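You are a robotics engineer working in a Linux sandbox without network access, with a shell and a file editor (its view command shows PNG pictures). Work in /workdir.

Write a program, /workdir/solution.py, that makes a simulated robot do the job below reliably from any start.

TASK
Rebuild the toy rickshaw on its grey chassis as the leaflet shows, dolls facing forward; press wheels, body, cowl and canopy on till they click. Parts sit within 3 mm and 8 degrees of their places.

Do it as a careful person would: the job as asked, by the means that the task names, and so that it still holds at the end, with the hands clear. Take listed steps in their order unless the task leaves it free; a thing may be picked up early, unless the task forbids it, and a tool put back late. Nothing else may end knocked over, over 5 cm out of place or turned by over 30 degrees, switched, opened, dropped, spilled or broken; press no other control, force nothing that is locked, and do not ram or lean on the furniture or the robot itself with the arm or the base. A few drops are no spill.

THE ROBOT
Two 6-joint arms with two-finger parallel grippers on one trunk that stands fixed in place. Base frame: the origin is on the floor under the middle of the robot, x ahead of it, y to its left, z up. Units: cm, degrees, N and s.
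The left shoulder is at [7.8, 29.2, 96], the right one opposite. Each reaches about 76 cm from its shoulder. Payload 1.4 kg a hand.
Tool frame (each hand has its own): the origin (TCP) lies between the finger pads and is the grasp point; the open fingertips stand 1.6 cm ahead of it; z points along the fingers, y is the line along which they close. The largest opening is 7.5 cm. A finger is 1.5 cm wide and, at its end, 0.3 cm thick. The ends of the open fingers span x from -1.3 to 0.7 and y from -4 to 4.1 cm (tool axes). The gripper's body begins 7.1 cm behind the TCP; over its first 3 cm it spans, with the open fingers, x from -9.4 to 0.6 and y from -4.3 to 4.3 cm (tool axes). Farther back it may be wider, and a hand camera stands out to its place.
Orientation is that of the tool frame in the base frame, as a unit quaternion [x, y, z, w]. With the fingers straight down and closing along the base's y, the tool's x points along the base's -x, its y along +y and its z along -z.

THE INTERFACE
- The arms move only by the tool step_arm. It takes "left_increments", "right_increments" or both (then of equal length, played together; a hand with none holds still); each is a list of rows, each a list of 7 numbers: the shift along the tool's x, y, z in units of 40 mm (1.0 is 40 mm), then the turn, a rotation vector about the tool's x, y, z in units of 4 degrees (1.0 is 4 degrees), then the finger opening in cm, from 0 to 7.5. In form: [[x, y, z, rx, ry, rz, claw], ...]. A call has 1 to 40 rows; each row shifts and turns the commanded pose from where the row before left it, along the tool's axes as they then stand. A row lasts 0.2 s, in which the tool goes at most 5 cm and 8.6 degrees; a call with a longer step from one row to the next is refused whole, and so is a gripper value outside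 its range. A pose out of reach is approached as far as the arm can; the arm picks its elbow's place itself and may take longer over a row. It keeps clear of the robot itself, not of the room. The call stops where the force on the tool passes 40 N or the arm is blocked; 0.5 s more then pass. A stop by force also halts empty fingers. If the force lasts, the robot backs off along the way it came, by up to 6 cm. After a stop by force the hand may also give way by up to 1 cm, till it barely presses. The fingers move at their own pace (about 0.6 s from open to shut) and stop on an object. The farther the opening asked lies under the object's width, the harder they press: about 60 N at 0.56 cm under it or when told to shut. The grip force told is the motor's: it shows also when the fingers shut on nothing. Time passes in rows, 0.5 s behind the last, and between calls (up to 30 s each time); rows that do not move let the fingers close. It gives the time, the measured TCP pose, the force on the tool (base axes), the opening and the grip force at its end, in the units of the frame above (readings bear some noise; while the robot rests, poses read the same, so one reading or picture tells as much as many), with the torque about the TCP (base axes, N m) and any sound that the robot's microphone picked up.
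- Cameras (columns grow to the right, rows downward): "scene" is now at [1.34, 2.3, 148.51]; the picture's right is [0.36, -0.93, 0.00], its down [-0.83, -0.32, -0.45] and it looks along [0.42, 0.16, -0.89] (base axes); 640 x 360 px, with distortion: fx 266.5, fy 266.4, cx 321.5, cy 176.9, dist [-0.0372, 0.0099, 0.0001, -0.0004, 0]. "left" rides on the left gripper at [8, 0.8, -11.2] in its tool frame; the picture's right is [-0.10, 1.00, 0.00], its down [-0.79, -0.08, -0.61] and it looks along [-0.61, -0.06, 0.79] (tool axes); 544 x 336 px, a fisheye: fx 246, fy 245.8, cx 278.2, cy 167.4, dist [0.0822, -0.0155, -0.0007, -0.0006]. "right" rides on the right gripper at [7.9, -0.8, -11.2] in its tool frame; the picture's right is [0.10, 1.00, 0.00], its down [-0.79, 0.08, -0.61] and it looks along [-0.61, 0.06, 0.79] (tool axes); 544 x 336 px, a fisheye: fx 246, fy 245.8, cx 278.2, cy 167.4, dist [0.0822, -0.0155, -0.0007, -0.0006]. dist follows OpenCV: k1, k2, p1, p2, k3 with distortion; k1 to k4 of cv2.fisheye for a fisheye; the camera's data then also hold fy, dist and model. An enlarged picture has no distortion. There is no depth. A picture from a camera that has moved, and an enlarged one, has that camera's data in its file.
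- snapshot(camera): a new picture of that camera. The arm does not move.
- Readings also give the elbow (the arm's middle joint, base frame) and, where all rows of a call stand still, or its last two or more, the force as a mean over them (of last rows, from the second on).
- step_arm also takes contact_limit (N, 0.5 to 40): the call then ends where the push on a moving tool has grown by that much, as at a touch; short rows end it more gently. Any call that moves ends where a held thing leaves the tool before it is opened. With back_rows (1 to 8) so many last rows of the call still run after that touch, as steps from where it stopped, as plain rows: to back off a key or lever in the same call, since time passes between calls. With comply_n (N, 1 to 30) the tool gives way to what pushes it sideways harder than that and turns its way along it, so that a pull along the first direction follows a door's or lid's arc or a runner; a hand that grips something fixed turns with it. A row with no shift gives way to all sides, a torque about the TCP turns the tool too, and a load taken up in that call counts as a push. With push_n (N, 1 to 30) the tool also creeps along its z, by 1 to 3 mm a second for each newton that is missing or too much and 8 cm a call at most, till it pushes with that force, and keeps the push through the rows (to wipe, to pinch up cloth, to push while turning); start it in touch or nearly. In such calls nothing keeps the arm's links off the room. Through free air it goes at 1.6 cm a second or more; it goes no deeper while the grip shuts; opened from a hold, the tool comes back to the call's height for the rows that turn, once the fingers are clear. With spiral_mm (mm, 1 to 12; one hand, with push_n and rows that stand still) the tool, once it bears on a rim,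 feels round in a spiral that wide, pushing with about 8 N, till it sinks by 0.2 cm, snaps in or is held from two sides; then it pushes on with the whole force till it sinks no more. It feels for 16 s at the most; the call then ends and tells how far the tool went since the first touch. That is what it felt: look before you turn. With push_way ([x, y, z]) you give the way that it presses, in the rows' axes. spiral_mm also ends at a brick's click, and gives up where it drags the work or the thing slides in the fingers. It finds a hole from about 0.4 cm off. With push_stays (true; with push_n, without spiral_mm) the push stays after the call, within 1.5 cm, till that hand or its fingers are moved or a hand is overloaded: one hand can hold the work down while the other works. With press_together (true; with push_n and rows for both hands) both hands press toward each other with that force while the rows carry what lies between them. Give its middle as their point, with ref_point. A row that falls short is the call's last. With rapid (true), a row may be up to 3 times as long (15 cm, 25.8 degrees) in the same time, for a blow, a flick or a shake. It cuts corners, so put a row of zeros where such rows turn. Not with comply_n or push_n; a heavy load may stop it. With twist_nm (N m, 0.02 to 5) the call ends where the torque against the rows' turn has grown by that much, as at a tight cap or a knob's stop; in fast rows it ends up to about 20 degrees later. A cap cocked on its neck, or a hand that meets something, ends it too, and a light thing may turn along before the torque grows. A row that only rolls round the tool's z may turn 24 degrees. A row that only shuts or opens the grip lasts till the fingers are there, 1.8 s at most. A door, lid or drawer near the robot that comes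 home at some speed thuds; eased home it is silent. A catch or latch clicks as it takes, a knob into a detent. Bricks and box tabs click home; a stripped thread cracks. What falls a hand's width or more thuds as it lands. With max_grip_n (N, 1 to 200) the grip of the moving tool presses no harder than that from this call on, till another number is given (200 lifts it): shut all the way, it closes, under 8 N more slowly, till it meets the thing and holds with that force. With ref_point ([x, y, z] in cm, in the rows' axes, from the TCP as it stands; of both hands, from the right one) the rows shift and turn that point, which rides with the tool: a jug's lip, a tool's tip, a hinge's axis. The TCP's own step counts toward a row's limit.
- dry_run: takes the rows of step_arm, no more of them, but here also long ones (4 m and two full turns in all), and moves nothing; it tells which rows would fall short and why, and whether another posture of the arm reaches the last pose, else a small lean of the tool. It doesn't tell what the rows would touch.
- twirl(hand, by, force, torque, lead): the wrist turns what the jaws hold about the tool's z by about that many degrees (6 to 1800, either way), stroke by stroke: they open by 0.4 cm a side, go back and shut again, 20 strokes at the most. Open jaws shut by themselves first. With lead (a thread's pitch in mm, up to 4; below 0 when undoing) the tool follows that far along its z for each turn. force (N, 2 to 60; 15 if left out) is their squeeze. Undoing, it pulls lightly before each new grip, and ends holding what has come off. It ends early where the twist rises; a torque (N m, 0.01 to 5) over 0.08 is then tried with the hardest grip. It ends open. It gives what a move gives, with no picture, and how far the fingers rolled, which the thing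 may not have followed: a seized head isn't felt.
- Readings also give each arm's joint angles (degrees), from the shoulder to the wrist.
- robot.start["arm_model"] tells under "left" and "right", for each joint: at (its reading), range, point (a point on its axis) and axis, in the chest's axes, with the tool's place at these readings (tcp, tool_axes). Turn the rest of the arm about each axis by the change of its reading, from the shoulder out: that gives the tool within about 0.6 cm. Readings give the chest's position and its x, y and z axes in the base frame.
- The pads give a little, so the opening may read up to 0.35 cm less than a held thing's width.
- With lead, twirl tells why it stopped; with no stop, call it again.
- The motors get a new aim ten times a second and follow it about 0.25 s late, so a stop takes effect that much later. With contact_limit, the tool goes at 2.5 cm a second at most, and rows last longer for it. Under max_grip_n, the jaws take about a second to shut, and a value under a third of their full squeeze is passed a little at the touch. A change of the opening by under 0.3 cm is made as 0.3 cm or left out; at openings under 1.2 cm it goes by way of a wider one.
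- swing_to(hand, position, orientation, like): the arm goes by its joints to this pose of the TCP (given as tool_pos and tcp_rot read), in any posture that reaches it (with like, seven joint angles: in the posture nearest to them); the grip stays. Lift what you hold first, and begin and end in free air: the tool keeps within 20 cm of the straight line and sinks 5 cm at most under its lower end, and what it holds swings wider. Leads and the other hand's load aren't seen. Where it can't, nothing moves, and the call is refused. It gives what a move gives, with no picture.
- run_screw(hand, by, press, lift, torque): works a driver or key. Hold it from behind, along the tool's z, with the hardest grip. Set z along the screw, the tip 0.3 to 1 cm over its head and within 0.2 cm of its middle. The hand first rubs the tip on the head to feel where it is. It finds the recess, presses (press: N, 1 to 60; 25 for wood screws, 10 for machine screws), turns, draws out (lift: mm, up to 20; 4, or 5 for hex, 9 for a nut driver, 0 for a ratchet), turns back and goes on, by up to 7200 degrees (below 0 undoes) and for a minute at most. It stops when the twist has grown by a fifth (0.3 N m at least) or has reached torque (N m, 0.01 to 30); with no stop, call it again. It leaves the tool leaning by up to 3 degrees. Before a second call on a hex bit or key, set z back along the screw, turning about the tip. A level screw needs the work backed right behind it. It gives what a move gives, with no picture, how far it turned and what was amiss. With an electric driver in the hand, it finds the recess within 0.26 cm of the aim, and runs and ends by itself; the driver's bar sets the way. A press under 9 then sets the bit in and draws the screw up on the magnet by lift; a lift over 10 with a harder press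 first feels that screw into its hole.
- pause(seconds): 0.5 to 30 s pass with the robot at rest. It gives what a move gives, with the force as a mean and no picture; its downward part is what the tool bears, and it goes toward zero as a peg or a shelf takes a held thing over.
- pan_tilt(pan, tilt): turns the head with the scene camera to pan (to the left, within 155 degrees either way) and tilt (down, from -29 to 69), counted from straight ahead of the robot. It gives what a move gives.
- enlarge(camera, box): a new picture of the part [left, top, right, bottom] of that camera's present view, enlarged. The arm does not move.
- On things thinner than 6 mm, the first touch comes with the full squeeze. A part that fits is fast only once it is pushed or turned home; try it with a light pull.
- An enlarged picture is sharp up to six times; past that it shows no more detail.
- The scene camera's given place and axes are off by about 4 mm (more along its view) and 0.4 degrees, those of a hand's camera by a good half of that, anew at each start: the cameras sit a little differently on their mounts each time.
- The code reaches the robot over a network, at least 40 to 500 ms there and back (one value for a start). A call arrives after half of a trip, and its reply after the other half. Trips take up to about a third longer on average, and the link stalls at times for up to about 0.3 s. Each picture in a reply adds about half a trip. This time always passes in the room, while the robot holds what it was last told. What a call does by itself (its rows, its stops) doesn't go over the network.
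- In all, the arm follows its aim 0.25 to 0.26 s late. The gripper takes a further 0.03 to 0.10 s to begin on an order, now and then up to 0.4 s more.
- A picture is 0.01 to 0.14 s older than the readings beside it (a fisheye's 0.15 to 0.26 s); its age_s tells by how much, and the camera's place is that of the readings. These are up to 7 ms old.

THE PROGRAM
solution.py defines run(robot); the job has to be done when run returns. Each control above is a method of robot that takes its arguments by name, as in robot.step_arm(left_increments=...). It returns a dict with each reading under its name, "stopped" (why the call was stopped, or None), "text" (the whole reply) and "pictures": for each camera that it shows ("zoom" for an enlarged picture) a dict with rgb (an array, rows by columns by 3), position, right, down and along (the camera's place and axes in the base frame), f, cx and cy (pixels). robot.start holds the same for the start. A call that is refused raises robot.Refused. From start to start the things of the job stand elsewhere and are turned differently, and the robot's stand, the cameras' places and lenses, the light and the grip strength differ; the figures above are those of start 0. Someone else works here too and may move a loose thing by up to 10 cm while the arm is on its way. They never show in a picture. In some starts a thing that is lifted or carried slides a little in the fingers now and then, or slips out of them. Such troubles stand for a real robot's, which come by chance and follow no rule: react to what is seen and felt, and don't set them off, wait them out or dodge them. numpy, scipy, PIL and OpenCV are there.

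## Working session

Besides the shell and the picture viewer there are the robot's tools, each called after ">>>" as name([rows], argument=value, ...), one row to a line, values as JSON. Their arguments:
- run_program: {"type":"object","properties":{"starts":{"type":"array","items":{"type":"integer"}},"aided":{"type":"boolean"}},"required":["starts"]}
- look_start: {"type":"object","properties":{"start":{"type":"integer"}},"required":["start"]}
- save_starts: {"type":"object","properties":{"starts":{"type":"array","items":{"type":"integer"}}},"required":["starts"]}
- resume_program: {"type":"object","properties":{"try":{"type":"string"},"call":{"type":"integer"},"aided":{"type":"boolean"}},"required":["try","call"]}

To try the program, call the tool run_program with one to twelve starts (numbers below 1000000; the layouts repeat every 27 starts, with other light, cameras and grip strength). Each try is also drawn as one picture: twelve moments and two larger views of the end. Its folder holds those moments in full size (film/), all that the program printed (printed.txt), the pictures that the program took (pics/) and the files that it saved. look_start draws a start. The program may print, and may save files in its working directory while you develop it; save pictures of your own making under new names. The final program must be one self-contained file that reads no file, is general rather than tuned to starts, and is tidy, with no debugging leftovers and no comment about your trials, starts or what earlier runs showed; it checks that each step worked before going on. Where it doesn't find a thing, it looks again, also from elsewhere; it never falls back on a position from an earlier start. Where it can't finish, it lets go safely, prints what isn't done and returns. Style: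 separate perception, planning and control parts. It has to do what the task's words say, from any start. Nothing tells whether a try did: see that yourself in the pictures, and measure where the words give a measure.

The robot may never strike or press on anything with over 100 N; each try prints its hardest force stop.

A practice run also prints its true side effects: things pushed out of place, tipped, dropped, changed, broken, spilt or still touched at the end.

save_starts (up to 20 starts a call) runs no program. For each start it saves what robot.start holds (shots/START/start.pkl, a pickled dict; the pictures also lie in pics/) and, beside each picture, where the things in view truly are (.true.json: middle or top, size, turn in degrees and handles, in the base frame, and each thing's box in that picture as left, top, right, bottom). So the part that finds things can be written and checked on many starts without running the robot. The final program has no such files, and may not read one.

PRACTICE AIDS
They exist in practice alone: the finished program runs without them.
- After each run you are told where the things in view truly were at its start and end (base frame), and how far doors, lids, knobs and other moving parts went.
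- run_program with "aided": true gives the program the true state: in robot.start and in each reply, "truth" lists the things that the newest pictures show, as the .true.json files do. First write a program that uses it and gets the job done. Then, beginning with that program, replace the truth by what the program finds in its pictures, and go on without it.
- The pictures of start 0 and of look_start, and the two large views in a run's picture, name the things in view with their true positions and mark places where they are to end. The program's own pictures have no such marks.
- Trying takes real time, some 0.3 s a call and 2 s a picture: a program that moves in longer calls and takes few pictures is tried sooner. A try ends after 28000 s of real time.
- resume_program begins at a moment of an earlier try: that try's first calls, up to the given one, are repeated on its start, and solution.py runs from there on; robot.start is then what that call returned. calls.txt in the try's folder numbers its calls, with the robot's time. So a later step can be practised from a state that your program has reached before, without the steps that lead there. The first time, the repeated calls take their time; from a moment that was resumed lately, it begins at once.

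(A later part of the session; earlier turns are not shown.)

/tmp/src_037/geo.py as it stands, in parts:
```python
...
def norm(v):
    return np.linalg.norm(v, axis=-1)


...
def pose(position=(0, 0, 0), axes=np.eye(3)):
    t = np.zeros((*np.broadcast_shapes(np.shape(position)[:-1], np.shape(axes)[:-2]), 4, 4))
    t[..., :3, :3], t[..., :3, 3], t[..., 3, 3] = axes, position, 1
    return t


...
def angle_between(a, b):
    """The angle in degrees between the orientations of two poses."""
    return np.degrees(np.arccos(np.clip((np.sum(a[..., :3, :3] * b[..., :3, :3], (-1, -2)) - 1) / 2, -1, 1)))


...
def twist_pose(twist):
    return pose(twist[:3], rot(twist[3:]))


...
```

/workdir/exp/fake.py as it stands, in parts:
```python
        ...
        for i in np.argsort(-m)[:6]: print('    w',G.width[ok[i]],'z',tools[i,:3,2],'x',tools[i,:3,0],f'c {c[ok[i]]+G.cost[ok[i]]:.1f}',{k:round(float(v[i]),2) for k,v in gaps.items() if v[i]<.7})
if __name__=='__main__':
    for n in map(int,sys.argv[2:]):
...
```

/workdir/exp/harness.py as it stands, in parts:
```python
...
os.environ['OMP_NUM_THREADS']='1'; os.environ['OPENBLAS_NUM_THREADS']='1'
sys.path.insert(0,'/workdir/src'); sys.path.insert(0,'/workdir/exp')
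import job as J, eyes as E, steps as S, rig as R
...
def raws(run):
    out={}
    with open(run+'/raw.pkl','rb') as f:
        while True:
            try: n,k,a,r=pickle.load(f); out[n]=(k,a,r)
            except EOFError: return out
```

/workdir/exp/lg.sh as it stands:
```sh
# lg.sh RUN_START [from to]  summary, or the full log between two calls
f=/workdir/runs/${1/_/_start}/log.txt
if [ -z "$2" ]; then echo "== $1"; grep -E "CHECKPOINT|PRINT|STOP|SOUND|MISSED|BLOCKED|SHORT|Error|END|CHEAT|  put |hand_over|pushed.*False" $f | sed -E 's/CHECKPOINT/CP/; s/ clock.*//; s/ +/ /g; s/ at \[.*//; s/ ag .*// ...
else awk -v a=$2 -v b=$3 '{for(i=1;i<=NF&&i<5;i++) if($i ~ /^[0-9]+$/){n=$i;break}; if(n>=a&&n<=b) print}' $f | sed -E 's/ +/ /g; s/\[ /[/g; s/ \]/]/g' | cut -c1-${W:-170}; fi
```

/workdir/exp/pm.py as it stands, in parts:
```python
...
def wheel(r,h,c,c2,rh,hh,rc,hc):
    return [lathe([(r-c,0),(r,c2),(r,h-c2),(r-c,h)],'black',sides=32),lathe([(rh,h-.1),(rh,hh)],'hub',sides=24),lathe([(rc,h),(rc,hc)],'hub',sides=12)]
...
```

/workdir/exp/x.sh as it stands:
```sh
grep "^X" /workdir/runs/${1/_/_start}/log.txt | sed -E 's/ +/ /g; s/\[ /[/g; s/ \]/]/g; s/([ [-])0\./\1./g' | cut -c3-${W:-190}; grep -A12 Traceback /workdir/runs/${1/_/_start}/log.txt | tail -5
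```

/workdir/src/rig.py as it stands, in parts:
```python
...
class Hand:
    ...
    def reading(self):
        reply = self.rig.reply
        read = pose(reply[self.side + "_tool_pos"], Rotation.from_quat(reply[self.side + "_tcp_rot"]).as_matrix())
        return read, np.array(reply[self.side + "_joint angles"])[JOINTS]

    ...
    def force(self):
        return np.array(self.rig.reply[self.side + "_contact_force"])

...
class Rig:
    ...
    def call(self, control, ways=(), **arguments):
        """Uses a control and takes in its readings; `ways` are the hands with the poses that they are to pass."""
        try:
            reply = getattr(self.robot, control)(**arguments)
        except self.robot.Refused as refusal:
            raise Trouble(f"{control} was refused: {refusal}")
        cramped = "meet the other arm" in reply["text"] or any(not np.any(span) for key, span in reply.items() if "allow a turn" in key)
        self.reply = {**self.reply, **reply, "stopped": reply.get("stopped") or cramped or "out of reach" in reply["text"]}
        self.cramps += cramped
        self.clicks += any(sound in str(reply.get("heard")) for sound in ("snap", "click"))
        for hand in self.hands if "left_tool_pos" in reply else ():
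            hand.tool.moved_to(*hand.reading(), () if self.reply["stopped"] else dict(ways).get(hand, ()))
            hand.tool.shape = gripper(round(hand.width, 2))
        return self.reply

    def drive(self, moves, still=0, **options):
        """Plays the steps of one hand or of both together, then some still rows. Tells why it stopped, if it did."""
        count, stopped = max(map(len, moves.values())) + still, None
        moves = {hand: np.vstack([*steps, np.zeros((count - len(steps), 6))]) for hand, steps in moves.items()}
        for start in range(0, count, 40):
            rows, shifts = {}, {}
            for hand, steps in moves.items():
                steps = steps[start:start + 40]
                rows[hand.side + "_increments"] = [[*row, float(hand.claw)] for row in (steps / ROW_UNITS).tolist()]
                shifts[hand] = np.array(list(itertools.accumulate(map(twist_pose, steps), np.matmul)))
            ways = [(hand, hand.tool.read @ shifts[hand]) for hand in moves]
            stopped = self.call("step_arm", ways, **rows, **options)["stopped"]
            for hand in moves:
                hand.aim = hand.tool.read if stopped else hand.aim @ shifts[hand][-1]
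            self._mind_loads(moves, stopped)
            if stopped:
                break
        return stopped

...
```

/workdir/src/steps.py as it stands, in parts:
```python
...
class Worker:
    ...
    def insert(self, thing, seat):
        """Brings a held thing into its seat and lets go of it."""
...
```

```bash
cd /workdir; cat > /tmp/w.py <<'E'
import sys; sys.path.insert(0,'/workdir/exp'); sys.path.insert(0,'/workdir/src')
import harness, numpy as np, re
from geo import *
from scipy.spatial.transform import Rotation
def P(r,s): return pose(r[s+'_tool_pos'],Rotation.from_quat(r[s+'_tcp_rot']).as_matrix())
U=np.repeat([4, np.radians(4)], 3)
def seq(run,a,b,verbose=True):
    R=harness.raws('/workdir/runs/'+run)
    n0=a
    while 'left_tool_pos' not in R[n0][2]: n0-=1
    aim={s:P(R[n0][2],s) for s in('left','right')}; st=dict(aim)
    for n in range(a+1,b+1):
        k,ar,r=R[n]
        if k!='step_arm': continue
        out=f"{n} "
        for s in aim:
            for row in ar.get(s+'_increments',[]): aim[s]=aim[s]@twist_pose(np.array(row[:6])*U)
            p=P(r,s); F=np.array(r[s+'_contact_force'])
            out+=f"| {s[0]} aim-read {np.round((aim[s]-p)[:3,3],1)} {angle_between(aim[s],p):.1f}d moved {np.round((p-st[s])[:3,3],1)} {angle_between(p,st[s]):.1f}d F {norm(F):.0f} "
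        print(out)
if __name__=='__main__': seq(sys.argv[1],int(sys.argv[2]),int(sys.argv[3]))
E
python /tmp/w.py 042_start10 202 226; grep -n "push .* wheel" runs/042_start10/log.txt | cut -c1-60;  python /tmp/w.py 042_start10 163 182 | tail -14
```

```text
203 | l aim-read [0.  0.  0.1] 0.2d moved [-0.1 -0.1 -0.2] 0.0d F 1 | r aim-read [ 0. -0. -0.] 0.0d moved [0. 0. 0.] 0.0d F 1 
204 | l aim-read [0.1 0.  0.2] 0.2d moved [-0.2 -0.2 -0.5] 0.4d F 1 | r aim-read [ 0. -0.  0.] 0.0d moved [-0.  0. -0.] 0.0d F 1 
205 | l aim-read [ 0.1 -0.   0.2] 0.2d moved [-0.3 -0.3 -0.7] 0.4d F 1 | r aim-read [-0.  -0.   0.1] 0.1d moved [ 0.1 -0.1 -0.1] 0.1d F 1 
206 | l aim-read [ 0.  -0.   0.1] 0.4d moved [-0.3 -0.4 -0.8] 0.5d F 2 | r aim-read [-0.  -0.   0.2] 0.5d moved [ 0.1 -0.1 -0.1] 0.5d F 2 
207 | l aim-read [0.1 0.  0.1] 0.4d moved [-0.4 -0.5 -0.9] 0.5d F 1 | r aim-read [0.1 0.1 0.3] 0.9d moved [ 0.  -0.2 -0.2] 0.4d F 2 
208 | l aim-read [-0.   0.1  0. ] 0.6d moved [-0.3 -0.7 -1. ] 0.6d F 2 | r aim-read [0.2 0.2 0.6] 1.3d moved [ 0.  -0.3 -0.2] 0.7d F 3 
209 | l aim-read [-0.1 -0.  -0.1] 0.9d moved [-0.3 -0.7 -1. ] 0.9d F 3 | r aim-read [0.3 0.4 0.8] 2.2d moved [ 0.1 -0.3 -0.2] 1.0d F 4 
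210 | l aim-read [-0.1  0.  -0.1] 0.8d moved [-0.3 -0.8 -1.2] 0.8d F 4 | r aim-read [0.4 0.6 1.1] 3.0d moved [-0.  -0.3 -0.3] 1.0d F 5 
211 | l aim-read [-0.2 -0.  -0.2] 0.8d moved [-0.3 -0.9 -1.2] 0.8d F 3 | r aim-read [0.5 0.9 1.4] 3.9d moved [ 0.  -0.3 -0.3] 0.9d F 5 
212 | l aim-read [-0.3 -0.1 -0.2] 1.2d moved [-0.3 -1.  -1.4] 1.2d F 6 | r aim-read [0.6 1.2 1.9] 5.1d moved [-0.1 -0.4 -0.5] 1.3d F 7 
213 | l aim-read [-0.3 -0.1 -0.3] 1.4d moved [-0.3 -1.1 -1.5] 1.4d F 6 | r aim-read [0.8 1.4 2.5] 6.1d moved [-0.1 -0.4 -0.5] 1.1d F 6 
214 | l aim-read [-0.3 -0.1 -0.3] 1.6d moved [-0.3 -1.2 -1.6] 1.5d F 7 | r aim-read [0.8 1.9 3. ] 7.5d moved [-0.1 -0.5 -0.5] 1.4d F 7 
215 | l aim-read [-0.4 -0.1 -0.5] 1.5d moved [-0.4 -1.2 -1.6] 1.5d F 8 | r aim-read [0.8 2.2 3.6] 8.8d moved [-0.1 -0.4 -0.5] 1.4d F 8 
216 | l aim-read [-0.4 -0.2 -0.5] 1.7d moved [-0.4 -1.3 -1.7] 1.6d F 10 | r aim-read [0.8 2.6 4.1] 10.1d moved [-0.1 -0.4 -0.5] 1.3d F 11 
217 | l aim-read [-0.4 -0.2 -0.6] 1.7d moved [-0.5 -1.4 -1.9] 1.7d F 12 | r aim-read [0.9 3.  4.8] 11.6d moved [-0.2 -0.5 -0.7] 1.5d F 9 
218 | l aim-read [-0.4 -0.2 -0.7] 1.9d moved [-0.5 -1.5 -2.1] 1.8d F 13 | r aim-read [1.  3.4 5.5] 13.5d moved [-0.2 -0.5 -0.6] 1.9d F 14 
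219 | l aim-read [-0.6 -0.2 -0.8] 2.1d moved [-0.5 -1.7 -2.2] 2.1d F 14 | r aim-read [1.1 3.9 6.2] 15.3d moved [-0.1 -0.6 -0.6] 1.9d F 16 
220 | l aim-read [-0.6 -0.3 -0.9] 2.2d moved [-0.5 -1.8 -2.4] 2.2d F 19 | r aim-read [1.3 4.3 7. ] 17.3d moved [-0.2 -0.7 -0.7] 2.1d F 19 
221 | l aim-read [-0.7 -0.3 -1. ] 2.4d moved [-0.5 -1.9 -2.5] 2.4d F 21 | r aim-read [1.5 4.7 7.9] 19.4d moved [-0.2 -0.7 -0.7] 2.2d F 21 
222 | l aim-read [-0.8 -0.4 -1.2] 2.8d moved [-0.5 -2.  -2.5] 2.8d F 26 | r aim-read [1.5 5.1 8.8] 21.3d moved [-0.1 -0.7 -0.7] 2.3d F 23 
223 | l aim-read [-0.9 -0.5 -1.3] 2.8d moved [-0.5 -2.1 -2.6] 2.8d F 28 | r aim-read [1.3 5.5 9.7] 23.4d moved [-0.1 -0.6 -0.8] 2.3d F 25 
224 | l aim-read [-0.9 -0.4 -1.5] 3.2d moved [-0.6 -2.2 -2.7] 3.2d F 29 | r aim-read [ 1.2  5.9 10.4] 25.2d moved [-0.2 -0.6 -0.7] 2.0d F 24 
225 | l aim-read [-0.8 -0.5 -1.4] 2.8d moved [ 0.2 -1.7 -1.3] 6.0d F 1 | r aim-read [1.3 2.7 1.9] 8.9d moved [-1.5 -3.4 -2.5] 11.0d F 23 
226 | l aim-read [-0.8 -0.5 -1.4] 2.9d moved [ 0.2 -1.7 -1.3] 6.1d F 1 | r aim-read [1.3 2.8 1.8] 9.1d moved [-1.5 -3.4 -2.5] 11.1d F 22 
192:    push 164 wheel off [-0.   -0.04  0.93 -0.1   0.03 -0
229:    push 202 wheel off [-0.01 -0.02  0.92  0.    0.05 -0
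519:    push 467 wheel off [-0.05 -0.04  0.93  0.04  0.18 -0
559:    push 512 wheel off [-0.08 -0.01  0.97  0.04  0.18 -0
169 | l aim-read [ 0.1  0.  -0.1] 0.6d moved [-0.2 -0.3 -1. ] 0.7d F 2 | r aim-read [0.  0.1 0.2] 0.3d moved [-0.2  0.2 -0.1] 0.4d F 2 
170 | l aim-read [ 0.2  0.  -0.1] 0.6d moved [-0.2 -0.3 -1.2] 0.7d F 2 | r aim-read [0.  0.2 0.3] 0.4d moved [-0.2  0.1 -0.2] 0.6d F 2 
171 | l aim-read [ 0.2 -0.  -0.1] 0.7d moved [-0.2 -0.3 -1.4] 0.7d F 3 | r aim-read [0.1 0.3 0.6] 0.9d moved [-0.2  0.1 -0.2] 0.5d F 4 
172 | l aim-read [ 0.2 -0.1 -0.2] 0.7d moved [-0.2 -0.4 -1.5] 0.8d F 5 | r aim-read [0.1 0.4 1. ] 1.8d moved [-0.2  0.1 -0.4] 0.9d F 4 
173 | l aim-read [ 0.1 -0.  -0.3] 0.7d moved [-0.2 -0.5 -1.6] 0.7d F 3 | r aim-read [0.1 0.5 1.4] 2.5d moved [-0.1 -0.1 -0.4] 0.7d F 5 
174 | l aim-read [ 0.1 -0.  -0.4] 0.7d moved [-0.2 -0.5 -1.7] 0.8d F 5 | r aim-read [0.2 0.6 1.7] 3.2d moved [-0.1 -0.1 -0.3] 0.8d F 7 
175 | l aim-read [ 0.1 -0.  -0.5] 0.7d moved [-0.1 -0.6 -1.7] 0.8d F 7 | r aim-read [0.2 0.8 2.1] 3.9d moved [-0.  -0.1 -0.4] 0.7d F 9 
176 | l aim-read [ 0.2 -0.1 -0.6] 0.7d moved [-0.2 -0.6 -1.9] 0.8d F 9 | r aim-read [0.2 0.9 2.5] 4.7d moved [-0.1 -0.  -0.4] 0.8d F 10 
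177 | l aim-read [ 0.3 -0.2 -0.6] 0.8d moved [-0.3 -0.6 -2.1] 0.9d F 10 | r aim-read [0.2 1.1 3. ] 5.6d moved [-0.2 -0.1 -0.5] 0.9d F 13 
178 | l aim-read [ 0.3 -0.3 -0.7] 0.9d moved [-0.3 -0.6 -2.2] 1.0d F 13 | r aim-read [0.2 1.2 3.7] 7.0d moved [-0.2  0.  -0.6] 1.3d F 14 
179 | l aim-read [ 0.3 -0.3 -0.8] 1.0d moved [-0.3 -0.6 -2.4] 1.1d F 16 | r aim-read [0.2 1.4 4.3] 8.4d moved [-0.2 -0.  -0.6] 1.4d F 15 
180 | l aim-read [ 0.3 -0.3 -1. ] 1.0d moved [-0.3 -0.8 -2.5] 1.1d F 16 | r aim-read [0.1 1.5 4.9] 9.7d moved [-0.1 -0.  -0.6] 1.2d F 19 
181 | l aim-read [ 0.1 -0.  -0.3] 0.4d moved [-0.3 -0.7 -2.2] 1.3d F 3 | r aim-read [0.1 0.3 0.4] 1.0d moved [-0.3 -0.3 -1. ] 2.1d F 4 
182 | l aim-read [ 0.1  0.  -0.2] 0.4d moved [-0.3 -0.8 -2.2] 1.3d F 4 | r aim-read [0.2 0.3 0.5] 0.9d moved [-0.3 -0.3 -1. ] 2.1d F 5 
```

```bash
cd /workdir; cat > /tmp/w2.py <<'E'
exec(open('/tmp/w.py').read().split("def seq")[0])
import glob
for run in sorted(glob.glob('/workdir/runs/042_start*')+glob.glob('/workdir/runs/037_start*')):
    L=open(run+'/log.txt').read(); R=harness.raws(run)
    for a,b,ok in re.findall(r"push (\d+) wheel.*?pushed (\d+) (\w+)",L,re.S):
        a,b=int(a),int(b); n0=a
        while 'left_tool_pos' not in R[n0][2]: n0-=1
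        aim={s:P(R[n0][2],s) for s in('left','right')}; st=dict(aim); mx={s:(0,0,0,0) for s in aim}
        for n in range(a+1,b+1):
            k,ar,r=R[n]
            if k!='step_arm': continue
            for s in aim:
                for row in ar.get(s+'_increments',[]): aim[s]=aim[s]@twist_pose(np.array(row[:6])*U)
                p=P(r,s); d=norm((aim[s]-p)[:3,3])
                if d>mx[s][0]: mx[s]=(d,angle_between(aim[s],p),norm(r[s+'_contact_force']),norm((p-st[s])[:3,3]))
        h=max(mx,key=lambda s:mx[s][0]); o='left' if h=='right' else 'right'
        print(run[-11:],a,b-a,ok,h[0],'off %.1f %.0fd F %.0f mv %.1f'%mx[h],'| other %.1f'%mx[o][0],'| after: err %.1f F %.0f'%(norm((aim[h]-P(r,h))[:3,3]),norm(r[h+'_contact_force'])),np.round(np.array(R[b-1][2][h+'_joint angles'])[4:]).astype(int))
E
python /tmp/w2.py
```

```text
/037_start0 137 15 True r off 4.5 9d F 15 mv 0.6 | other 0.6 | after: err 0.4 F 4 [-19  55  50]
/037_start0 178 18 True r off 6.9 21d F 16 mv 0.8 | other 0.7 | after: err 0.5 F 4 [ -29   34 -102]
/037_start0 248 19 True r off 7.8 22d F 17 mv 0.9 | other 0.8 | after: err 0.6 F 4 [ -70   45 -101]
/037_start0 296 22 True r off 9.4 23d F 18 mv 0.8 | other 1.0 | after: err 0.7 F 6 [-38 118  61]
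/037_start1 90 16 True r off 4.7 10d F 17 mv 0.6 | other 0.7 | after: err 0.4 F 4 [-23  48  50]
/037_start1 130 21 True r off 7.8 15d F 18 mv 0.8 | other 1.3 | after: err 0.5 F 4 [-34 116 -96]
/037_start1 200 22 True r off 7.8 23d F 16 mv 0.7 | other 1.3 | after: err 0.6 F 3 [ -64   38 -104]
/037_start1 251 20 True r off 7.6 16d F 17 mv 0.7 | other 1.0 | after: err 0.7 F 5 [-17  79  70]
/037_start2 162 21 True r off 9.5 22d F 18 mv 0.9 | other 0.8 | after: err 0.7 F 5 [-21 114  68]
/037_start2 208 23 True r off 11.7 27d F 21 mv 1.0 | other 1.2 | after: err 0.9 F 4 [-56  61 -96]
/037_start2 320 24 True r off 11.7 24d F 22 mv 1.0 | other 1.2 | after: err 1.1 F 7 [-53  86 -94]
/037_start2 367 24 True r off 11.8 29d F 24 mv 0.6 | other 1.1 | after: err 1.2 F 6 [-59 138  76]
/037_start3 145 19 True r off 6.9 13d F 17 mv 0.7 | other 1.0 | after: err 0.5 F 4 [-43  65  68]
/037_start3 189 25 False r off 13.8 27d F 2 mv 2.5 | other 2.1 | after: err 13.5 F 4 [-56 116 -99]
/037_start3 224 24 True r off 7.5 14d F 22 mv 0.3 | other 2.3 | after: err 0.5 F 5 [ -59  115 -100]
/037_start3 295 21 True r off 6.5 17d F 19 mv 0.5 | other 1.2 | after: err 0.5 F 3 [-32  48  63]
/037_start3 347 21 True r off 6.5 16d F 23 mv 0.5 | other 1.2 | after: err 0.7 F 5 [-43 140 -79]
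/037_start4 143 18 True r off 5.5 10d F 17 mv 0.5 | other 1.0 | after: err 0.3 F 3 [-20  53  70]
/037_start4 186 20 True r off 9.0 22d F 18 mv 0.8 | other 0.9 | after: err 0.8 F 4 [-60  52 -84]
/037_start4 277 22 True r off 8.6 21d F 19 mv 0.6 | other 1.2 | after: err 0.6 F 4 [-43 128  69]
/037_start4 331 23 True r off 10.7 27d F 20 mv 0.9 | other 1.2 | after: err 0.7 F 5 [-56  45 -95]
/037_start6 156 21 True r off 10.5 18d F 32 mv 0.7 | other 1.2 | after: err 1.2 F 5 [-38  50  67]
/037_start6 201 19 True r off 7.4 22d F 17 mv 0.8 | other 0.6 | after: err 0.6 F 4 [ -27   37 -104]
/037_start6 264 16 True r off 4.1 12d F 17 mv 0.5 | other 0.8 | after: err 0.4 F 2 [19 46 45]
/037_start6 308 21 True r off 9.0 20d F 21 mv 0.8 | other 1.2 | after: err 0.6 F 4 [-31 115 -92]
042_start10 164 17 True r off 5.1 10d F 19 mv 0.6 | other 1.1 | after: err 0.5 F 4 [-42  49  68]
042_start10 202 23 True r off 12.1 25d F 24 mv 0.9 | other 1.8 | after: err 3.6 F 23 [-34 105 -88]
042_start10 467 16 True r off 4.2 11d F 16 mv 0.6 | other 0.9 | after: err 0.4 F 5 [31 44 26]
042_start10 512 18 True r off 5.1 13d F 19 mv 0.6 | other 1.1 | after: err 0.6 F 3 [-35 136 -99]
042_start11 130 19 True r off 8.2 16d F 23 mv 1.0 | other 1.0 | after: err 0.9 F 4 [-47  58  69]
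042_start11 172 17 True r off 6.7 14d F 13 mv 0.8 | other 0.7 | after: err 0.4 F 4 [-57 100 -96]
042_start11 239 19 True r off 7.8 17d F 15 mv 0.9 | other 0.9 | after: err 0.5 F 5 [ -30   89 -100]
042_start11 284 14 True r off 3.9 10d F 16 mv 0.7 | other 0.7 | after: err 0.4 F 3 [44 37 23]
/042_start5 160 15 True r off 5.0 11d F 11 mv 0.6 | other 0.5 | after: err 0.4 F 6 [-28 105  73]
/042_start5 198 19 True r off 9.6 22d F 18 mv 1.2 | other 0.8 | after: err 0.8 F 3 [-52  59 -96]
/042_start5 274 22 True r off 11.5 25d F 20 mv 1.2 | other 1.2 | after: err 1.0 F 3 [-61  84 -98]
/042_start5 326 17 True r off 6.6 14d F 16 mv 0.7 | other 0.7 | after: err 0.6 F 4 [-6 76 65]
/042_start7 140 15 True r off 3.9 7d F 12 mv 0.6 | other 0.8 | after: err 0.3 F 3 [-33  53  64]
/042_start7 186 11 True r off 1.6 3d F 15 mv 0.3 | other 0.7 | after: err 0.2 F 3 [ 60  28 107]
/042_start7 254 22 False r off 13.4 29d F 2 mv 2.2 | other 1.6 | after: err 13.4 F 2 [ -22   89 -103]
/042_start7 297 16 True r off 5.3 12d F 12 mv 0.7 | other 0.9 | after: err 0.3 F 3 [ -25   88 -103]
/042_start7 344 20 True r off 9.2 24d F 18 mv 1.1 | other 0.9 | after: err 0.8 F 2 [-66 129  72]
/042_start8 198 17 True r off 6.0 12d F 19 mv 0.8 | other 0.8 | after: err 0.6 F 4 [-23  57  52]
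/042_start8 238 22 True r off 11.8 25d F 24 mv 1.2 | other 1.3 | after: err 1.0 F 6 [ -20  105 -100]
/042_start8 314 16 True r off 3.9 12d F 16 mv 0.6 | other 0.9 | after: err 0.3 F 2 [-1 40 44]
/042_start8 360 17 True r off 5.5 15d F 21 mv 0.7 | other 1.1 | after: err 0.5 F 2 [-22 146 -92]
/042_start9 125 14 True r off 3.2 7d F 10 mv 0.4 | other 0.8 | after: err 0.3 F 2 [-18  52  38]
/042_start9 164 19 True r off 8.1 18d F 15 mv 1.0 | other 1.0 | after: err 0.6 F 3 [ -73   80 -104]
/042_start9 235 25 False r off 12.7 25d F 22 mv 1.0 | other 2.8 | after: err 1.6 F 5 [ -36  111 -101]
/042_start9 373 16 True r off 5.1 9d F 17 mv 0.8 | other 0.8 | after: err 0.5 F 2 [-26 131 -99]
/042_start9 417 22 True r off 9.5 21d F 20 mv 0.8 | other 1.1 | after: err 0.9 F 2 [-32 105  56]
```

```bash
cd /workdir; cat src/kin.py; grep -n "^def \|^class \|    def " src/plan.py; sed -n '/^def meeting/,/^def [a-z_]*(/p' src/plan.py; sed -n '/^def reach_cost/,/^def [a-z_]*(/p' src/plan.py
```

```text
import numpy as np
from geo import *

JOINTS = [0, 1, 3, 4, 5, 6]
MOST_BEND = 133  # an elbow that is bent farther brings the hand against the arm


class Chain:
    """The kinematics of one arm, as its motors read it. Joint angles are in degrees; stacks are welcome."""

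    def __init__(self, start, side):
        model = start["arm_model"][side]
        chest = pose(start["chest position"], orthonormal(np.array(start["chest axes"]).T))
        self.home = np.array(model["at"])[JOINTS]
        self.limits = np.array(model["range"])[JOINTS]
        self.limits[2, 1] = min(self.limits[2, 1], MOST_BEND)
        self.points = apply(chest, np.array(model["point"])[JOINTS])
        self.axes = unit(np.array(model["axis"])[JOINTS] @ chest[:3, :3].T)
        self.tool = chest @ pose(model["tcp"], orthonormal(np.array(model["tool_axes"]).T))
        self.base = self.points[0]
        wrist = self.points[5] + self.axes[5] * (self.axes[5] @ (self.points[4] - self.points[5]))
        self.wrist_in_tool = apply(inv(self.tool), wrist)
        self.outward = unit((wrist - self.base) * [1, 1, 0])
        self.sideways = np.cross(UP, self.outward)
        plane = [(p - self.base) @ self.outward + 1j * p[2] for p in (*self.points[1:4], wrist)]
        self.shoulder, self.links = plane[0], np.diff(plane)
        self.signs = np.sign([self.axes[0][2], *(-self.axes[1:4] @ self.sideways)])

    def forward(self, q):
        """The tool's pose, and a point on each joint's axis and its direction."""
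        turns = rot(self.axes * np.radians(q - self.home)[..., None])
        steps = pose(self.points - np.einsum("...kij,kj->...ki", turns, self.points), turns)
        for joint in range(1, 6):
            steps[..., joint, :, :] = steps[..., joint - 1, :, :] @ steps[..., joint, :, :]
        points, axes = (np.einsum("...kij,kj->...ki", steps[..., :3, :3], v) for v in (self.points, self.axes))
        return steps[..., 5, :, :] @ self.tool, points + steps[..., :3, 3], axes

    def pose(self, q):
        return self.forward(q)[0]

    def inverse(self, target):
        """The elbow-up joint angles of a pose, whatever the joints' ranges; out of reach, the arm is straight."""
        wrist = apply(target, self.wrist_in_tool) - self.base * [1, 1, 0]
        swing = np.radians(heading(wrist) - heading(self.outward))
        axes = rot(-swing[..., None] * UP) @ target[..., :3, :3]
        last = np.exp(1j * np.arctan2(axes[..., 2, 2], axes[..., 2] @ self.outward))
        upper, fore, hand = np.abs(self.links)
        span = norm(wrist[..., :2]) + 1j * wrist[..., 2] - last * hand - self.shoulder
        length = np.clip(abs(span), abs(upper - fore) + 0.01, upper + fore - 0.01)
        span *= length / abs(span)
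        elbow = span / length * upper * np.exp(1j * np.arccos((upper ** 2 + length ** 2 - fore ** 2) / (2 * upper * length)))
        pitches = np.angle(np.stack([elbow, span - elbow, last], -1) / self.links)
        turns = [swing, *np.moveaxis(np.diff(pitches, prepend=0), -1, 0)]
        turns = [angle * sign for angle, sign in zip(turns, self.signs)]
        axes = rot(self.sideways * pitches[..., 2:]) @ axes
        for joint, column in ((4, 2), (5, 0)):
            first, now = self.tool[:3, column], axes[..., column]
            turns.append(np.arctan2(now @ np.cross(self.axes[joint], first), now @ first))
            axes = rot(-self.axes[joint] * turns[-1][..., None]) @ axes
        middle = self.limits.mean(1)
        return middle + wrap(self.home + np.degrees(np.stack(turns, -1)) - middle)

    def leeway(self, q):
        """How many degrees the nearest joint is from its end. A nearly straight elbow counts as an end, and so does
        a wrist that is nearly locked."""
        bend = np.degrees(np.angle(self.links[0] / self.links[1])) - self.signs[2] * (q[..., 2] - self.home[2])
        ends = np.minimum(q - self.limits[:, 0], self.limits[:, 1] - q) - [0, 0, 0, 0, 12, 0]
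        return np.minimum(ends.min(-1), (bend * abs(bend) - 16 ** 2) / 75)

    def weight_torques(self, q):
        """Roughly what the arm's own weight puts on each joint, in N m."""
        t, points, axes = self.forward(q)
        places = [points[1], points[1:3].mean(0), points[2:4].mean(0), points[4], points[5], apply(t, (-4, 0, -10))]
        levers = np.triu(np.tile([0, 14, 10, 4.5, 4, 7.5], (6, 1)))[..., None] * (places - points[:, None])
        return np.sum(np.cross(UP, levers.sum(1)) * axes, 1) / 100
10:def _hand_spheres():
31:def moved(t, spheres):
36:def hand_spheres(tools, width):
40:def arm_spheres(hand, tools, joints, width, load=None):
49:def lowest(spheres):
53:def gap_between(spheres, others):
63:def in_batches(function, tools, widths):
68:def penalty(room, ample, least):
73:def reach_cost(hand, tools, *others):
78:class Room:
81:    def __init__(self, hand, ignore=(), alone=False):
90:    def gaps(self, tools, width, load=None, table=True):
94:    def clearances(self, tools, width, load=None, table=True):
104:    def crowding(self, costs, tools, widths):
114:    def is_blind(self, tools):
118:    def opening(self, tool, width):
122:    def route(self, goal, width, berth=None, margin=1.5):
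142:    def way_out(self, width):
154:    def heights(self, tools, width):
159:    def raised(self, joints, height):
166:    def drawn_back(self, joints, distance):
170:    def _detours(self, start, end):
192:def grasps_of(shape):
208:def present_grasp(thing):
213:def lean(tools):
218:def visit_costs(hand, shape, grasps, places):
233:class Ways:
239:    def __init__(self, rig, thing, purpose, hands):
257:    def next_step(self):
274:    def _step(self, kind, state, place=None):
278:    def _visits(self, places):
281:    def _crowded(self, place, costs):
285:    def _add_places(self):
292:    def _add_passes(self):
299:    def _cheapest(self):
325:    def _confirm(self, states, vias):
348:    def _meeting(self, *states):
355:def meeting(rig, first, second, slant, reach):
384:def viewpoints(hand, point, wish, distances, room, berth):
398:def hidden(points, sights, placed):
405:def likeliest_aim(misses):
416:def on_ground(chart, points):
422:def free_room(rig, ignore):
439:def distances_out(rig, points):
444:def free_frames(rig, thing, size, trays):
455:def free_places(rig, thing, rest):
467:def dropping_spot(hand, thing):
475:def sites(rig, chassis):
484:def lying_odds(rig, lost, ground, placed):
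498:def bounds(rig, points, brinks):
def meeting(rig, first, second, slant, reach):
    """A place over the table where two hands can work on one thing, and its cost. Each side is a hand, its tool's
    pose in the frame that is sought, and its opening. That frame's z slants by so many degrees at most."""
    random, count = np.random.default_rng(0), 12000
    turns = turn("z", random.uniform(0, 360, count))
    turns = turns @ turn("x", np.degrees(np.arccos(random.uniform(np.cos(np.radians(slant)), 1, count))))
    turns = turns @ turn("z", random.uniform(0, 360, count))
    offsets = random.uniform((-4, -10, 3), (12, 10, 24), (count, 3))
    frames = pose(rig.site[:3, 3] + offsets) @ turns
    costs = offsets[:, 2] / 4 + norm(offsets[:, :2]) / 8 + 2 * (angle_to(frames[:, :3, 2], UP) / slant) ** 2
    for hand, tool, _ in (first, second):
        frames, costs = frames[np.isfinite(costs)], costs[np.isfinite(costs)]
        costs = costs + 2 * penalty(np.min([hand.solve(frames @ tool @ shift(z=z))[1] for z in (0, -4)], 0), 25, 7)
    order = np.argsort(costs)[:min(120, np.isfinite(costs).sum())]
    ball = np.array([[0, 0, 0, reach]])
    for batch in (order[start:start + 15] for start in range(0, len(order), 15)):
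        gaps = [Room(hand, alone=True).gaps(frames[batch] @ tool, width, moved(inv(tool), ball)) for hand, tool, width in (first, second)]
        for index in batch[np.min(gaps, 0) > 1.8]:
            arms = [arm_spheres(hand, frames[index] @ tool, hand.solve(frames[index] @ tool)[0], width)
                    for hand, tool, width in (first, second)]
            if min(gap_between(a[a[:, 3] > 1.4], b) for a, b in (arms, arms[::-1])) > 0.8:
                return costs[index], frames[index]
    return None


SIGHTS = np.array([turn("z", azimuth) @ turn("y", 90 + dip) for dip in (12, 24, 36, 50, 65, 85)
                   for azimuth in range(0, 360, 15 if dip < 60 else 40)])


def viewpoints(hand, point, wish, distances, room, berth):
def reach_cost(hand, tools, *others):
    """How awkward it is for a hand to reach tool poses, and with each the poses that go with it."""
    return penalty(np.min([hand.solve(t)[1] for t in (tools, *others)], 0), 20, 3)


class Room:
    """What a hand has to keep clear of, as things stand now; with `alone`, the other arm is thought away."""

    def __init__(self, hand, ignore=(), alone=False):
        rig, mate = hand.rig, hand.rig.other(hand)
        self.hand, self.level = hand, rig.level
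        self.placed = [(thing.shape, thing.pose) for thing in rig.things if thing.found and thing not in ignore
                       and thing.holder is not hand and not (alone and thing.holder)]
        self.placed += [(BASE_PLATE, np.eye(4)), (MAST, np.eye(4)), *rig.fences]
        self.mate = None if alone else arm_spheres(mate, mate.tool.pose, mate.joints, mate.width)
        self.load = hand.load_spheres()

    def gaps(self, tools, width, load=None, table=True):
        """The least clearance of the arm at each pose, up to 2 cm."""
        return self.clearances(tools, width, load, table).min(0)

    def clearances(self, tools, width, load=None, table=True):
        """How far the arm is at each pose from the things, and from the other arm."""
        spheres = arm_spheres(self.hand, tools, self.hand.solve(tools)[0], width, load)
        flat = spheres[..., :3].reshape(-1, 3)
        low, high = flat.min(0), flat.max(0)
        gaps = [shape.gap(t, spheres) for shape, t in self.placed
                if norm(apply(t, shape.middle) - np.clip(apply(t, shape.middle), low, high)) < shape.reach + 7]
        gaps.append(np.minimum(lowest(spheres) - self.level + (0 if table else 0.7), 2))
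        return np.array([np.min(gaps, 0), gaps[-1] + 9 if self.mate is None else gap_between(spheres, self.mate)])

    def crowding(self, costs, tools, widths):
        """Adds to the finite costs of grasping at tool poses what the nearness of things costs."""
        costs, open_ = costs.copy(), np.flatnonzero(np.isfinite(costs))
        gaps = functools.partial(self.gaps, table=False)
        tight = in_batches(gaps, tools[open_], widths[open_] + TIGHT)
        spare, roomy = tight.copy(), (tight > 0.02) & (tight < 1)
        spare[roomy] = np.minimum(tight[roomy], in_batches(gaps, tools[open_[roomy]], widths[open_[roomy]] + SPARE))
        costs[open_] += np.minimum(penalty(spare, 0.7, 0.02), 3 + penalty(tight, 0.7, -0.03)) + 3 * self.is_blind(tools[open_])
        return costs

    def is_blind(self, tools):
        """At which poses something stands between the camera and the fingertips."""
        return np.any([shape.gap(t, moved(tools, SIGHT_LINE), 0.1) < 0 for shape, t in self.placed], 0)

    def opening(self, tool, width):
        """How wide the fingers may open about something of this width."""
        return min(7.5, width + np.clip(SPARE + 2 * self.gaps(tool, width + SPARE, table=False) - 0.4, TIGHT, SPARE))

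    def route(self, goal, width, berth=None, margin=1.5):
        """Poses that lead to `goal` by a margin clear of everything, and by a berth of the other arm; or None."""
        hand, berth = self.hand, berth or self.hand.rig.berth
        start, (end, leeway) = hand.joints, hand.solve(goal)
        if leeway < 0:
            return None
        ends = hand.chain.pose(np.array([start, end]))
        tight, low = self.clearances(ends, width, self.load), self.heights(ends, width)
        for vias in self._detours(start, end):
            corners = [start, *vias, end]
            poses = hand.chain.pose(np.vstack([np.linspace(a, b, 2 + int(np.abs(b - a) @ [1, 1, 0.8, 0.5, 0.4, 0.3] / 3))[1:]
                                               for a, b in zip(corners, corners[1:])]))
            away = cdist(poses[:, :3, 3], ends[:, :3, 3]) + angle_between(poses[:, None], ends) / 20
            needs = np.minimum([[margin], [berth]], np.min(tight[:, None] - 0.1 + 0.2 * away, 2))
            cruising = np.minimum(5, np.min(low - 2 + 0.5 * cdist(poses[:, :2, 3], ends[:, :2, 3]), 1))
            if np.all(self.heights(poses, width) > cruising) and all(
                    np.all(self.clearances(poses[::stride], width, self.load) >= needs[:, ::stride]) for stride in (6, 1)):
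                return [*poses[:-1], goal]
        return None

    def way_out(self, width):
        """Poses that lead by small steps to where there is more room; none if there is enough here."""
        steps, way = np.stack(np.meshgrid(*[(0, -0.7, 0.7)] * 3), -1).reshape(-1, 3), [self.hand.tool.pose]
        for _ in range(10):
            tools = pose(steps) @ way[-1]
            room = [1, 0.5] @ np.minimum(self.clearances(tools, width, self.load), [[1.6], [4]])
            best = np.argmax(room - 0.02 * norm(steps) - 9 * (self.hand.solve(tools)[1] < 1))
            if best == 0:
                break
            way.append(tools[best])
        return way[1:]

    def heights(self, tools, width):
        """How far the hand and its load are over the table."""
        spheres = [hand_spheres(tools, width), *([] if self.load is None else [moved(tools, self.load)])]
        return lowest(np.concatenate(spheres, -2)) - self.level

    def raised(self, joints, height):
        """Joint angles with the tool higher up, and nearer to the shoulder where it has to be."""
        t = self.hand.chain.pose(joints)
        inward = unit((self.hand.chain.base - t[:3, 3]) * [1, 1, 0])
        found, leeway = self.hand.solve(pose(np.outer([0, 2, 5, 9, 14], inward) + height * UP) @ t)
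        return found[np.argmax(leeway > 1)] if leeway.max() > 1 else joints

    def drawn_back(self, joints, distance):
        found, leeway = self.hand.solve(self.hand.chain.pose(joints) @ shift(z=-distance))
        return found if leeway > 1 else joints

    def _detours(self, start, end):
        yield []
        for way in (3, 7, 14):
            for aside in (self.raised, self.drawn_back):
                first, last = aside(start, way), aside(end, way)
                yield from ([first], [last], [first, last])
        random = np.random.default_rng(0)
        for _ in range(80):
            first, last = (random.choice([self.raised, self.drawn_back])(q, random.uniform(2, 14)) for q in (start, end))
            middle = first + (last - first) * random.uniform(0, 1, 6) + random.normal(0, 1, 6) * [15, 0, 0, 0, 10, 20]
            middle = self.raised(middle + [0, -random.uniform(0, 30), 0, 0, 0, 0], random.uniform(0, 8))
            if self.hand.chain.leeway(middle) > 2:
                yield [first, middle, last]


Grasps = namedtuple("Grasps", "pose width cost")  # tool poses in a thing's frame, with what belongs to each
SPARE, TIGHT = 1.0, 0.45  # by how much the fingers open wider than what they take, with room and without
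PAD_GIVE = 0.09  # by how much the opening reads less than what is gripped
PAD_POINTS = [(0.25, 1.34, 5.0), (0.27, 1.22, 2.0), (-0.1, 1.22, 2.5), (0, 1.05, 1.0), (-0.12, 0.62, 0.3), (-0.25, 0.17, 0.0)]


@functools.lru_cache(maxsize=32)
def grasps_of(shape):
```

```bash
cd /workdir; for s in 5 7 8 9 11; do L=330 W=62 bash exp/lg.sh 042_$s | sed 's/CP //; s/mount_the_//; s/ call//; s/SOUND //g' ; done
```

```text
== 042_5

look_around 0
mount_wheel_1 126 | 174 snap
mount_wheel_2 178 | 216 snap
mount_wheel_3 220 | put 220 chassis right w 4.99 | 295 snap
mount_wheel_4 299 | 342 snap
stand_the_chassis_on_its_wheels 346 | put 346 chassis right w 5.01 | put 372 chassis left w 5.01
body 383 | 426 snap
cowl 430 | 469 snap
seat 473
bench 520
handlebar 563 | put 573 handlebar right w 3.38
driver 618 | put 632 driver right w 1.74
passenger 687 | put 704 passenger left w 1.78
canopy 763 | put 772 canopy left w 5.71 | 839 snap
suitcase 843 |!! 878 The rickshaw is built. |END 878 1210.3 257

== 042_7

look_around 0 | see 98 l block MISSED
mount_wheel_1 108 | 154 snap
mount_wheel_2 158 | see 173 r wheel MISSED | see 176 r wheel MISSED | see 182 r wheel MISSED | 196 snap
mount_wheel_3 200 | put 200 chassis right w 4.99 | STOP 275 stopped in row 1 (right hand): the arm was blocked;  | pushed 276 False | 312 snap
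mount_wheel_4 316 | 363 snap
stand_the_chassis_on_its_wheels 367 | put 367 chassis right w 5.01
body 380 | 433 snap
cowl 437 | 477 snap
seat 481
bench 519 | pushed 556 False
handlebar 586
driver 623 | put 639 driver right w 1.72
passenger 694
canopy 738 | put 747 canopy right w 5.7 | see 792 r chassis MISSED |!! 801  the canopy does not sink into its place
canopy 801 | see 828 l chassis MISSED | 860 snap
suitcase 864 |!! 903 The rickshaw is built. |END 903 1335.0 252

== 042_8

look_around 0
mount_wheel_1 145 | put 154 chassis left w 4.99 | 214 snap
mount_wheel_2 218 | 259 snap
mount_wheel_3 263 | put 263 chassis right w 4.99 | 329 snap
mount_wheel_4 333 | 376 snap
stand_the_chassis_on_its_wheels 380 | put 380 chassis right w 4.99
body 391 | see 425 r chassis MISSED | 433 snap
cowl 437 | 474 snap
seat 478
bench 515
handlebar 556
driver 593
passenger 635
canopy 680 |!! 728  the canopy does not sink into its place
canopy 728 |!! 775  the canopy does not sink into its place
canopy 775 | 842 snap
suitcase 846 | see 860 l bench MISSED |!! 884 The rickshaw is built. |END 884 1229.3 306

== 042_9

look_around 0 | see 50 r block MISSED
mount_wheel_1 75 | put 84 chassis left w 5.01 | 138 snap
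mount_wheel_2 142 | 182 snap
mount_wheel_3 186 | put 186 chassis right w 5.01 | pushed 260 False | see 262 l chassis MISSED | BLOCKED 265 left [ 0.24 -0.38 0.21 -1.48 -3.05 3.63] [1. 0.4  | SHORT 266 out of reach, approached as far as the arm can: row | SHORT 271 out of reach, approached as far as the arm can: row | BLOCKED 272 left [ 0.41 -0.13 0.3
mount_wheel_3 303 | put 303 wheel left w 3.34 |!! 305  the left hand has no free way
mount_wheel_3 305 | SHORT 308 out of reach, approached as far as the arm can: row | see 326 r block MISSED | put 327 wheel left w 3.34 | put 345 wheel left w 3.36 | 388 snap
mount_wheel_4 392 | 438 snap
stand_the_chassis_on_its_wheels 442 | put 442 chassis right w 5.01
body 455 | 500 snap
cowl 504 | 537 snap
seat 541
bench 575
handlebar 620 |!! 659  the bench does not sit right
bench 659
driver 706 | see 715 r block MISSED | put 723 driver right w 1.74
passenger 769
canopy 809 | 872 snap
suitcase 876 | see 878 r block MISSED |!! 911 The rickshaw is built. |END 911 1147.8 212

== 042_11

look_around 0 | see 47 r block MISSED
mount_wheel_1 79 | BLOCKED 86 left [ 0.04 -0.02 -0.12 -0.11 0.02 -0.02] [-0.7 0. | put 89 chassis left w 5.01 | 148 snap
mount_wheel_2 152 | 188 snap
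mount_wheel_3 192 | put 192 chassis right w 5.01 | 257 snap
mount_wheel_4 261 | 297 snap
stand_the_chassis_on_its_wheels 301 | put 301 chassis right w 5.01
body 314 | 364 snap
cowl 368 | 406 snap
seat 410
bench 444
handlebar 485 |!! 522  the bench does not sit right
bench 522 |!! 566  the bench does not sit right
bench 566
driver 616 | see 623 r block MISSED
passenger 663
canopy 710 | see 728 r chassis MISSED | see 731 r chassis MISSED | see 747 r chassis MISSED | 767 snap
suitcase 771 |!! 809 The rickshaw is built. |END 809 1244.4 211
```

```bash
cd /workdir; W=130 bash exp/lg.sh 042_7 252 277 | cut -c1-200; python /tmp/w.py 042_start7 254 276 | tail -6;  W=130 bash exp/lg.sh 042_7 297 313 | head -20
```

```text
 push 254 wheel off [0. -0.03 0.94 0.31 0.05 0.17]
 255 [-0.05 -0.04 0.91 0.38 0.14 0.18] F [-0.08 1.04 -0.07]
 256 [0.01 -0.05 0.69 0.1 0.12 -0.17] F [-0.02 2.11 -0.99]
 257 [0.04 -0.01 0.53 -0.03 0.2 -0.23] F [-1.21 -1.23 -1.06]
 258 [0.07 -0. 0.42 0.02 0.2 -0.34] F [0.7 0.51 -0.38]
 259 [-0. 0.05 0.25 -0.11 0.2 -0.15] F [0.56 0.53 -0.4]
 260 [0.04 0.04 0.07 -0.08 0.17 -0.29] F [-0.21 -0.69 1.75]
 261 [0.09 0.02 0.06 0.78 0.54 -0.06] F [0.15 -1.21 0.98]
 262 [0.18 0.09 0.02 1.14 0.4 -0.55] F [-0.71 -0.59 1.89]
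 263 [0.15 0.13 -0.04 0.95 0.38 -0.65] F [0.09 0.5 2.21]
 264 [0.05 0.04 -0.11 0.88 0.42 -0.11] F [0.45 -0.21 4.18]
 265 [0.08 0.11 -0.25 0.58 0.5 -0.37] F [0.52 -1.21 5.26]
 266 [0.16 0.19 -0.3 1.18 0.93 -0.54] F [0.17 -1.69 4.53]
 267 [0.1 0.15 -0.45 1.08 0.67 -0.31] F [0.93 -0.8 6.48]
 268 [0.05 0.05 -0.48 0.91 0.86 0.3] F [1.6 0.12 8.91]
 269 [0.05 0.07 -0.65 1.62 0.78 0.31] F [1.25 -0.35 9.82]
 270 [0.19 0.17 -0.81 1.86 1.08 0.11] F [1.42 -0.45 11.86]
 271 [0.13 0.19 -0.89 1.57 1.17 -0.53] F [1.77 -0. 11.48]
 272 [0.05 0.06 -0.94 1.87 2.08 0.54] F [1.82 0.46 15.17]
 273 [0.19 0.2 -1.05 2.18 1.76 -0.04] F [2.53 -1.07 17.49]
 274 [0.1 0.2 -1.3 2.37 1.6 0.17] F [3.06 -2.05 19.98]
 STOP 275 stopped in row 1 (right hand): the arm was blocked; the commanded pose is now the measured one
 275 [0.25 0.23 0.2 5.42 3.26 -0.03] F [-1.2 -0.06 0.41]
 276 [0.19 0.22 0.05 4.62 3.04 0.01] F [0.14 -0.7 1.1]
 pushed 276 False
271 | l aim-read [ 0.  -0.5 -0.6] 0.5d moved [-0.6 -1.6 -2.3] 0.5d F 12 | r aim-read [1.9 3.3 6.5] 15.5d moved [-0.3 -0.6 -0.8] 2.2d F 13 
272 | l aim-read [ 0.1 -0.6 -0.8] 0.7d moved [-0.7 -1.7 -2.5] 0.6d F 16 | r aim-read [2.1 3.7 7.5] 18.1d moved [-0.4 -0.6 -0.9] 2.7d F 17 
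273 | l aim-read [-0.  -0.7 -0.9] 0.7d moved [-0.6 -1.8 -2.6] 0.5d F 18 | r aim-read [2.3 4.1 8.6] 20.7d moved [-0.3 -0.7 -1. ] 2.6d F 16 
274 | l aim-read [-0.  -0.8 -1. ] 1.0d moved [-0.6 -1.9 -2.7] 0.8d F 21 | r aim-read [2.4 4.3 9.7] 23.2d moved [-0.2 -0.6 -0.9] 2.7d F 21 
275 | l aim-read [-0.1 -0.9 -1.3] 1.2d moved [-0.7 -1.9 -2.6] 1.0d F 1 | r aim-read [ 2.9  5.4 11.7] 29.1d moved [-0.6 -1.4 -1.8] 6.0d F 1 
276 | l aim-read [-0.1 -0.9 -1.2] 1.4d moved [-0.6 -1.9 -2.6] 0.9d F 2 | r aim-read [ 2.9  5.4 12. ] 29.3d moved [-0.6 -1.3 -1.7] 5.1d F 2 
 push 297 wheel off [-0.05 -0.04 0.82 0.14 -0.1 0.11]
 298 [-0.11 -0.01 0.73 0.15 -0.13 0.05] F [0.25 -1.46 0.91]
 299 [0.15 0.06 0.66 0. -0.07 -0.42] F [0.38 -2.1 1.39]
 300 [-0.14 -0.09 0.29 -0.11 -0.11 0.89] F [-0.03 -3.23 0.22]
 301 [-0.03 -0.04 0.18 -0.34 -0.11 0.54] F [0.21 -1.4 0.2]
 302 [-0.01 -0.07 0.18 0.09 0.14 0.23] F [-0.46 -0.61 0.68]
 303 [-0.01 -0.02 0.17 0.22 0.21 -0.07] F [1.6 -0.34 1.14]
 304 [-0.09 -0.05 0.11 0.44 0.98 0.1] F [0.26 -2.89 2.13]
 305 [-0.01 0.02 0.05 1.12 0.78 0.01] F [0.15 -2.23 3.19]
 306 [-0.03 0.01 0.03 1.1 0.78 -0.1] F [0.15 -1.04 3.45]
 307 [-0.04 0.02 -0.05 1.23 0.99 0.22] F [0.81 -0.82 5.65]
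 308 [-0.06 -0.01 -0.22 1.1 1.02 0.28] F [-0.07 -1.69 5.91]
 309 [-0.06 -0. -0.29 1.45 1.12 0.51] F [2.26 -0.01 7.94]
 310 [0.06 0.12 -0.38 1.58 0.97 0.05] F [0.96 -0.63 8.87]
 311 [0.05 0.13 -0.55 1.34 0.7 0.15] F [1.05 -0.82 11.56]
 SOUND 312 snap
 312 [0.06 0.1 -0.68 2.1 0.43 0.17] F [0.44 0.23 13.71]
 313 [0.01 0.03 -0.08 2. 0.42 0.29] F [-0.06 -0.16 2.74]
 pushed 313 True
```

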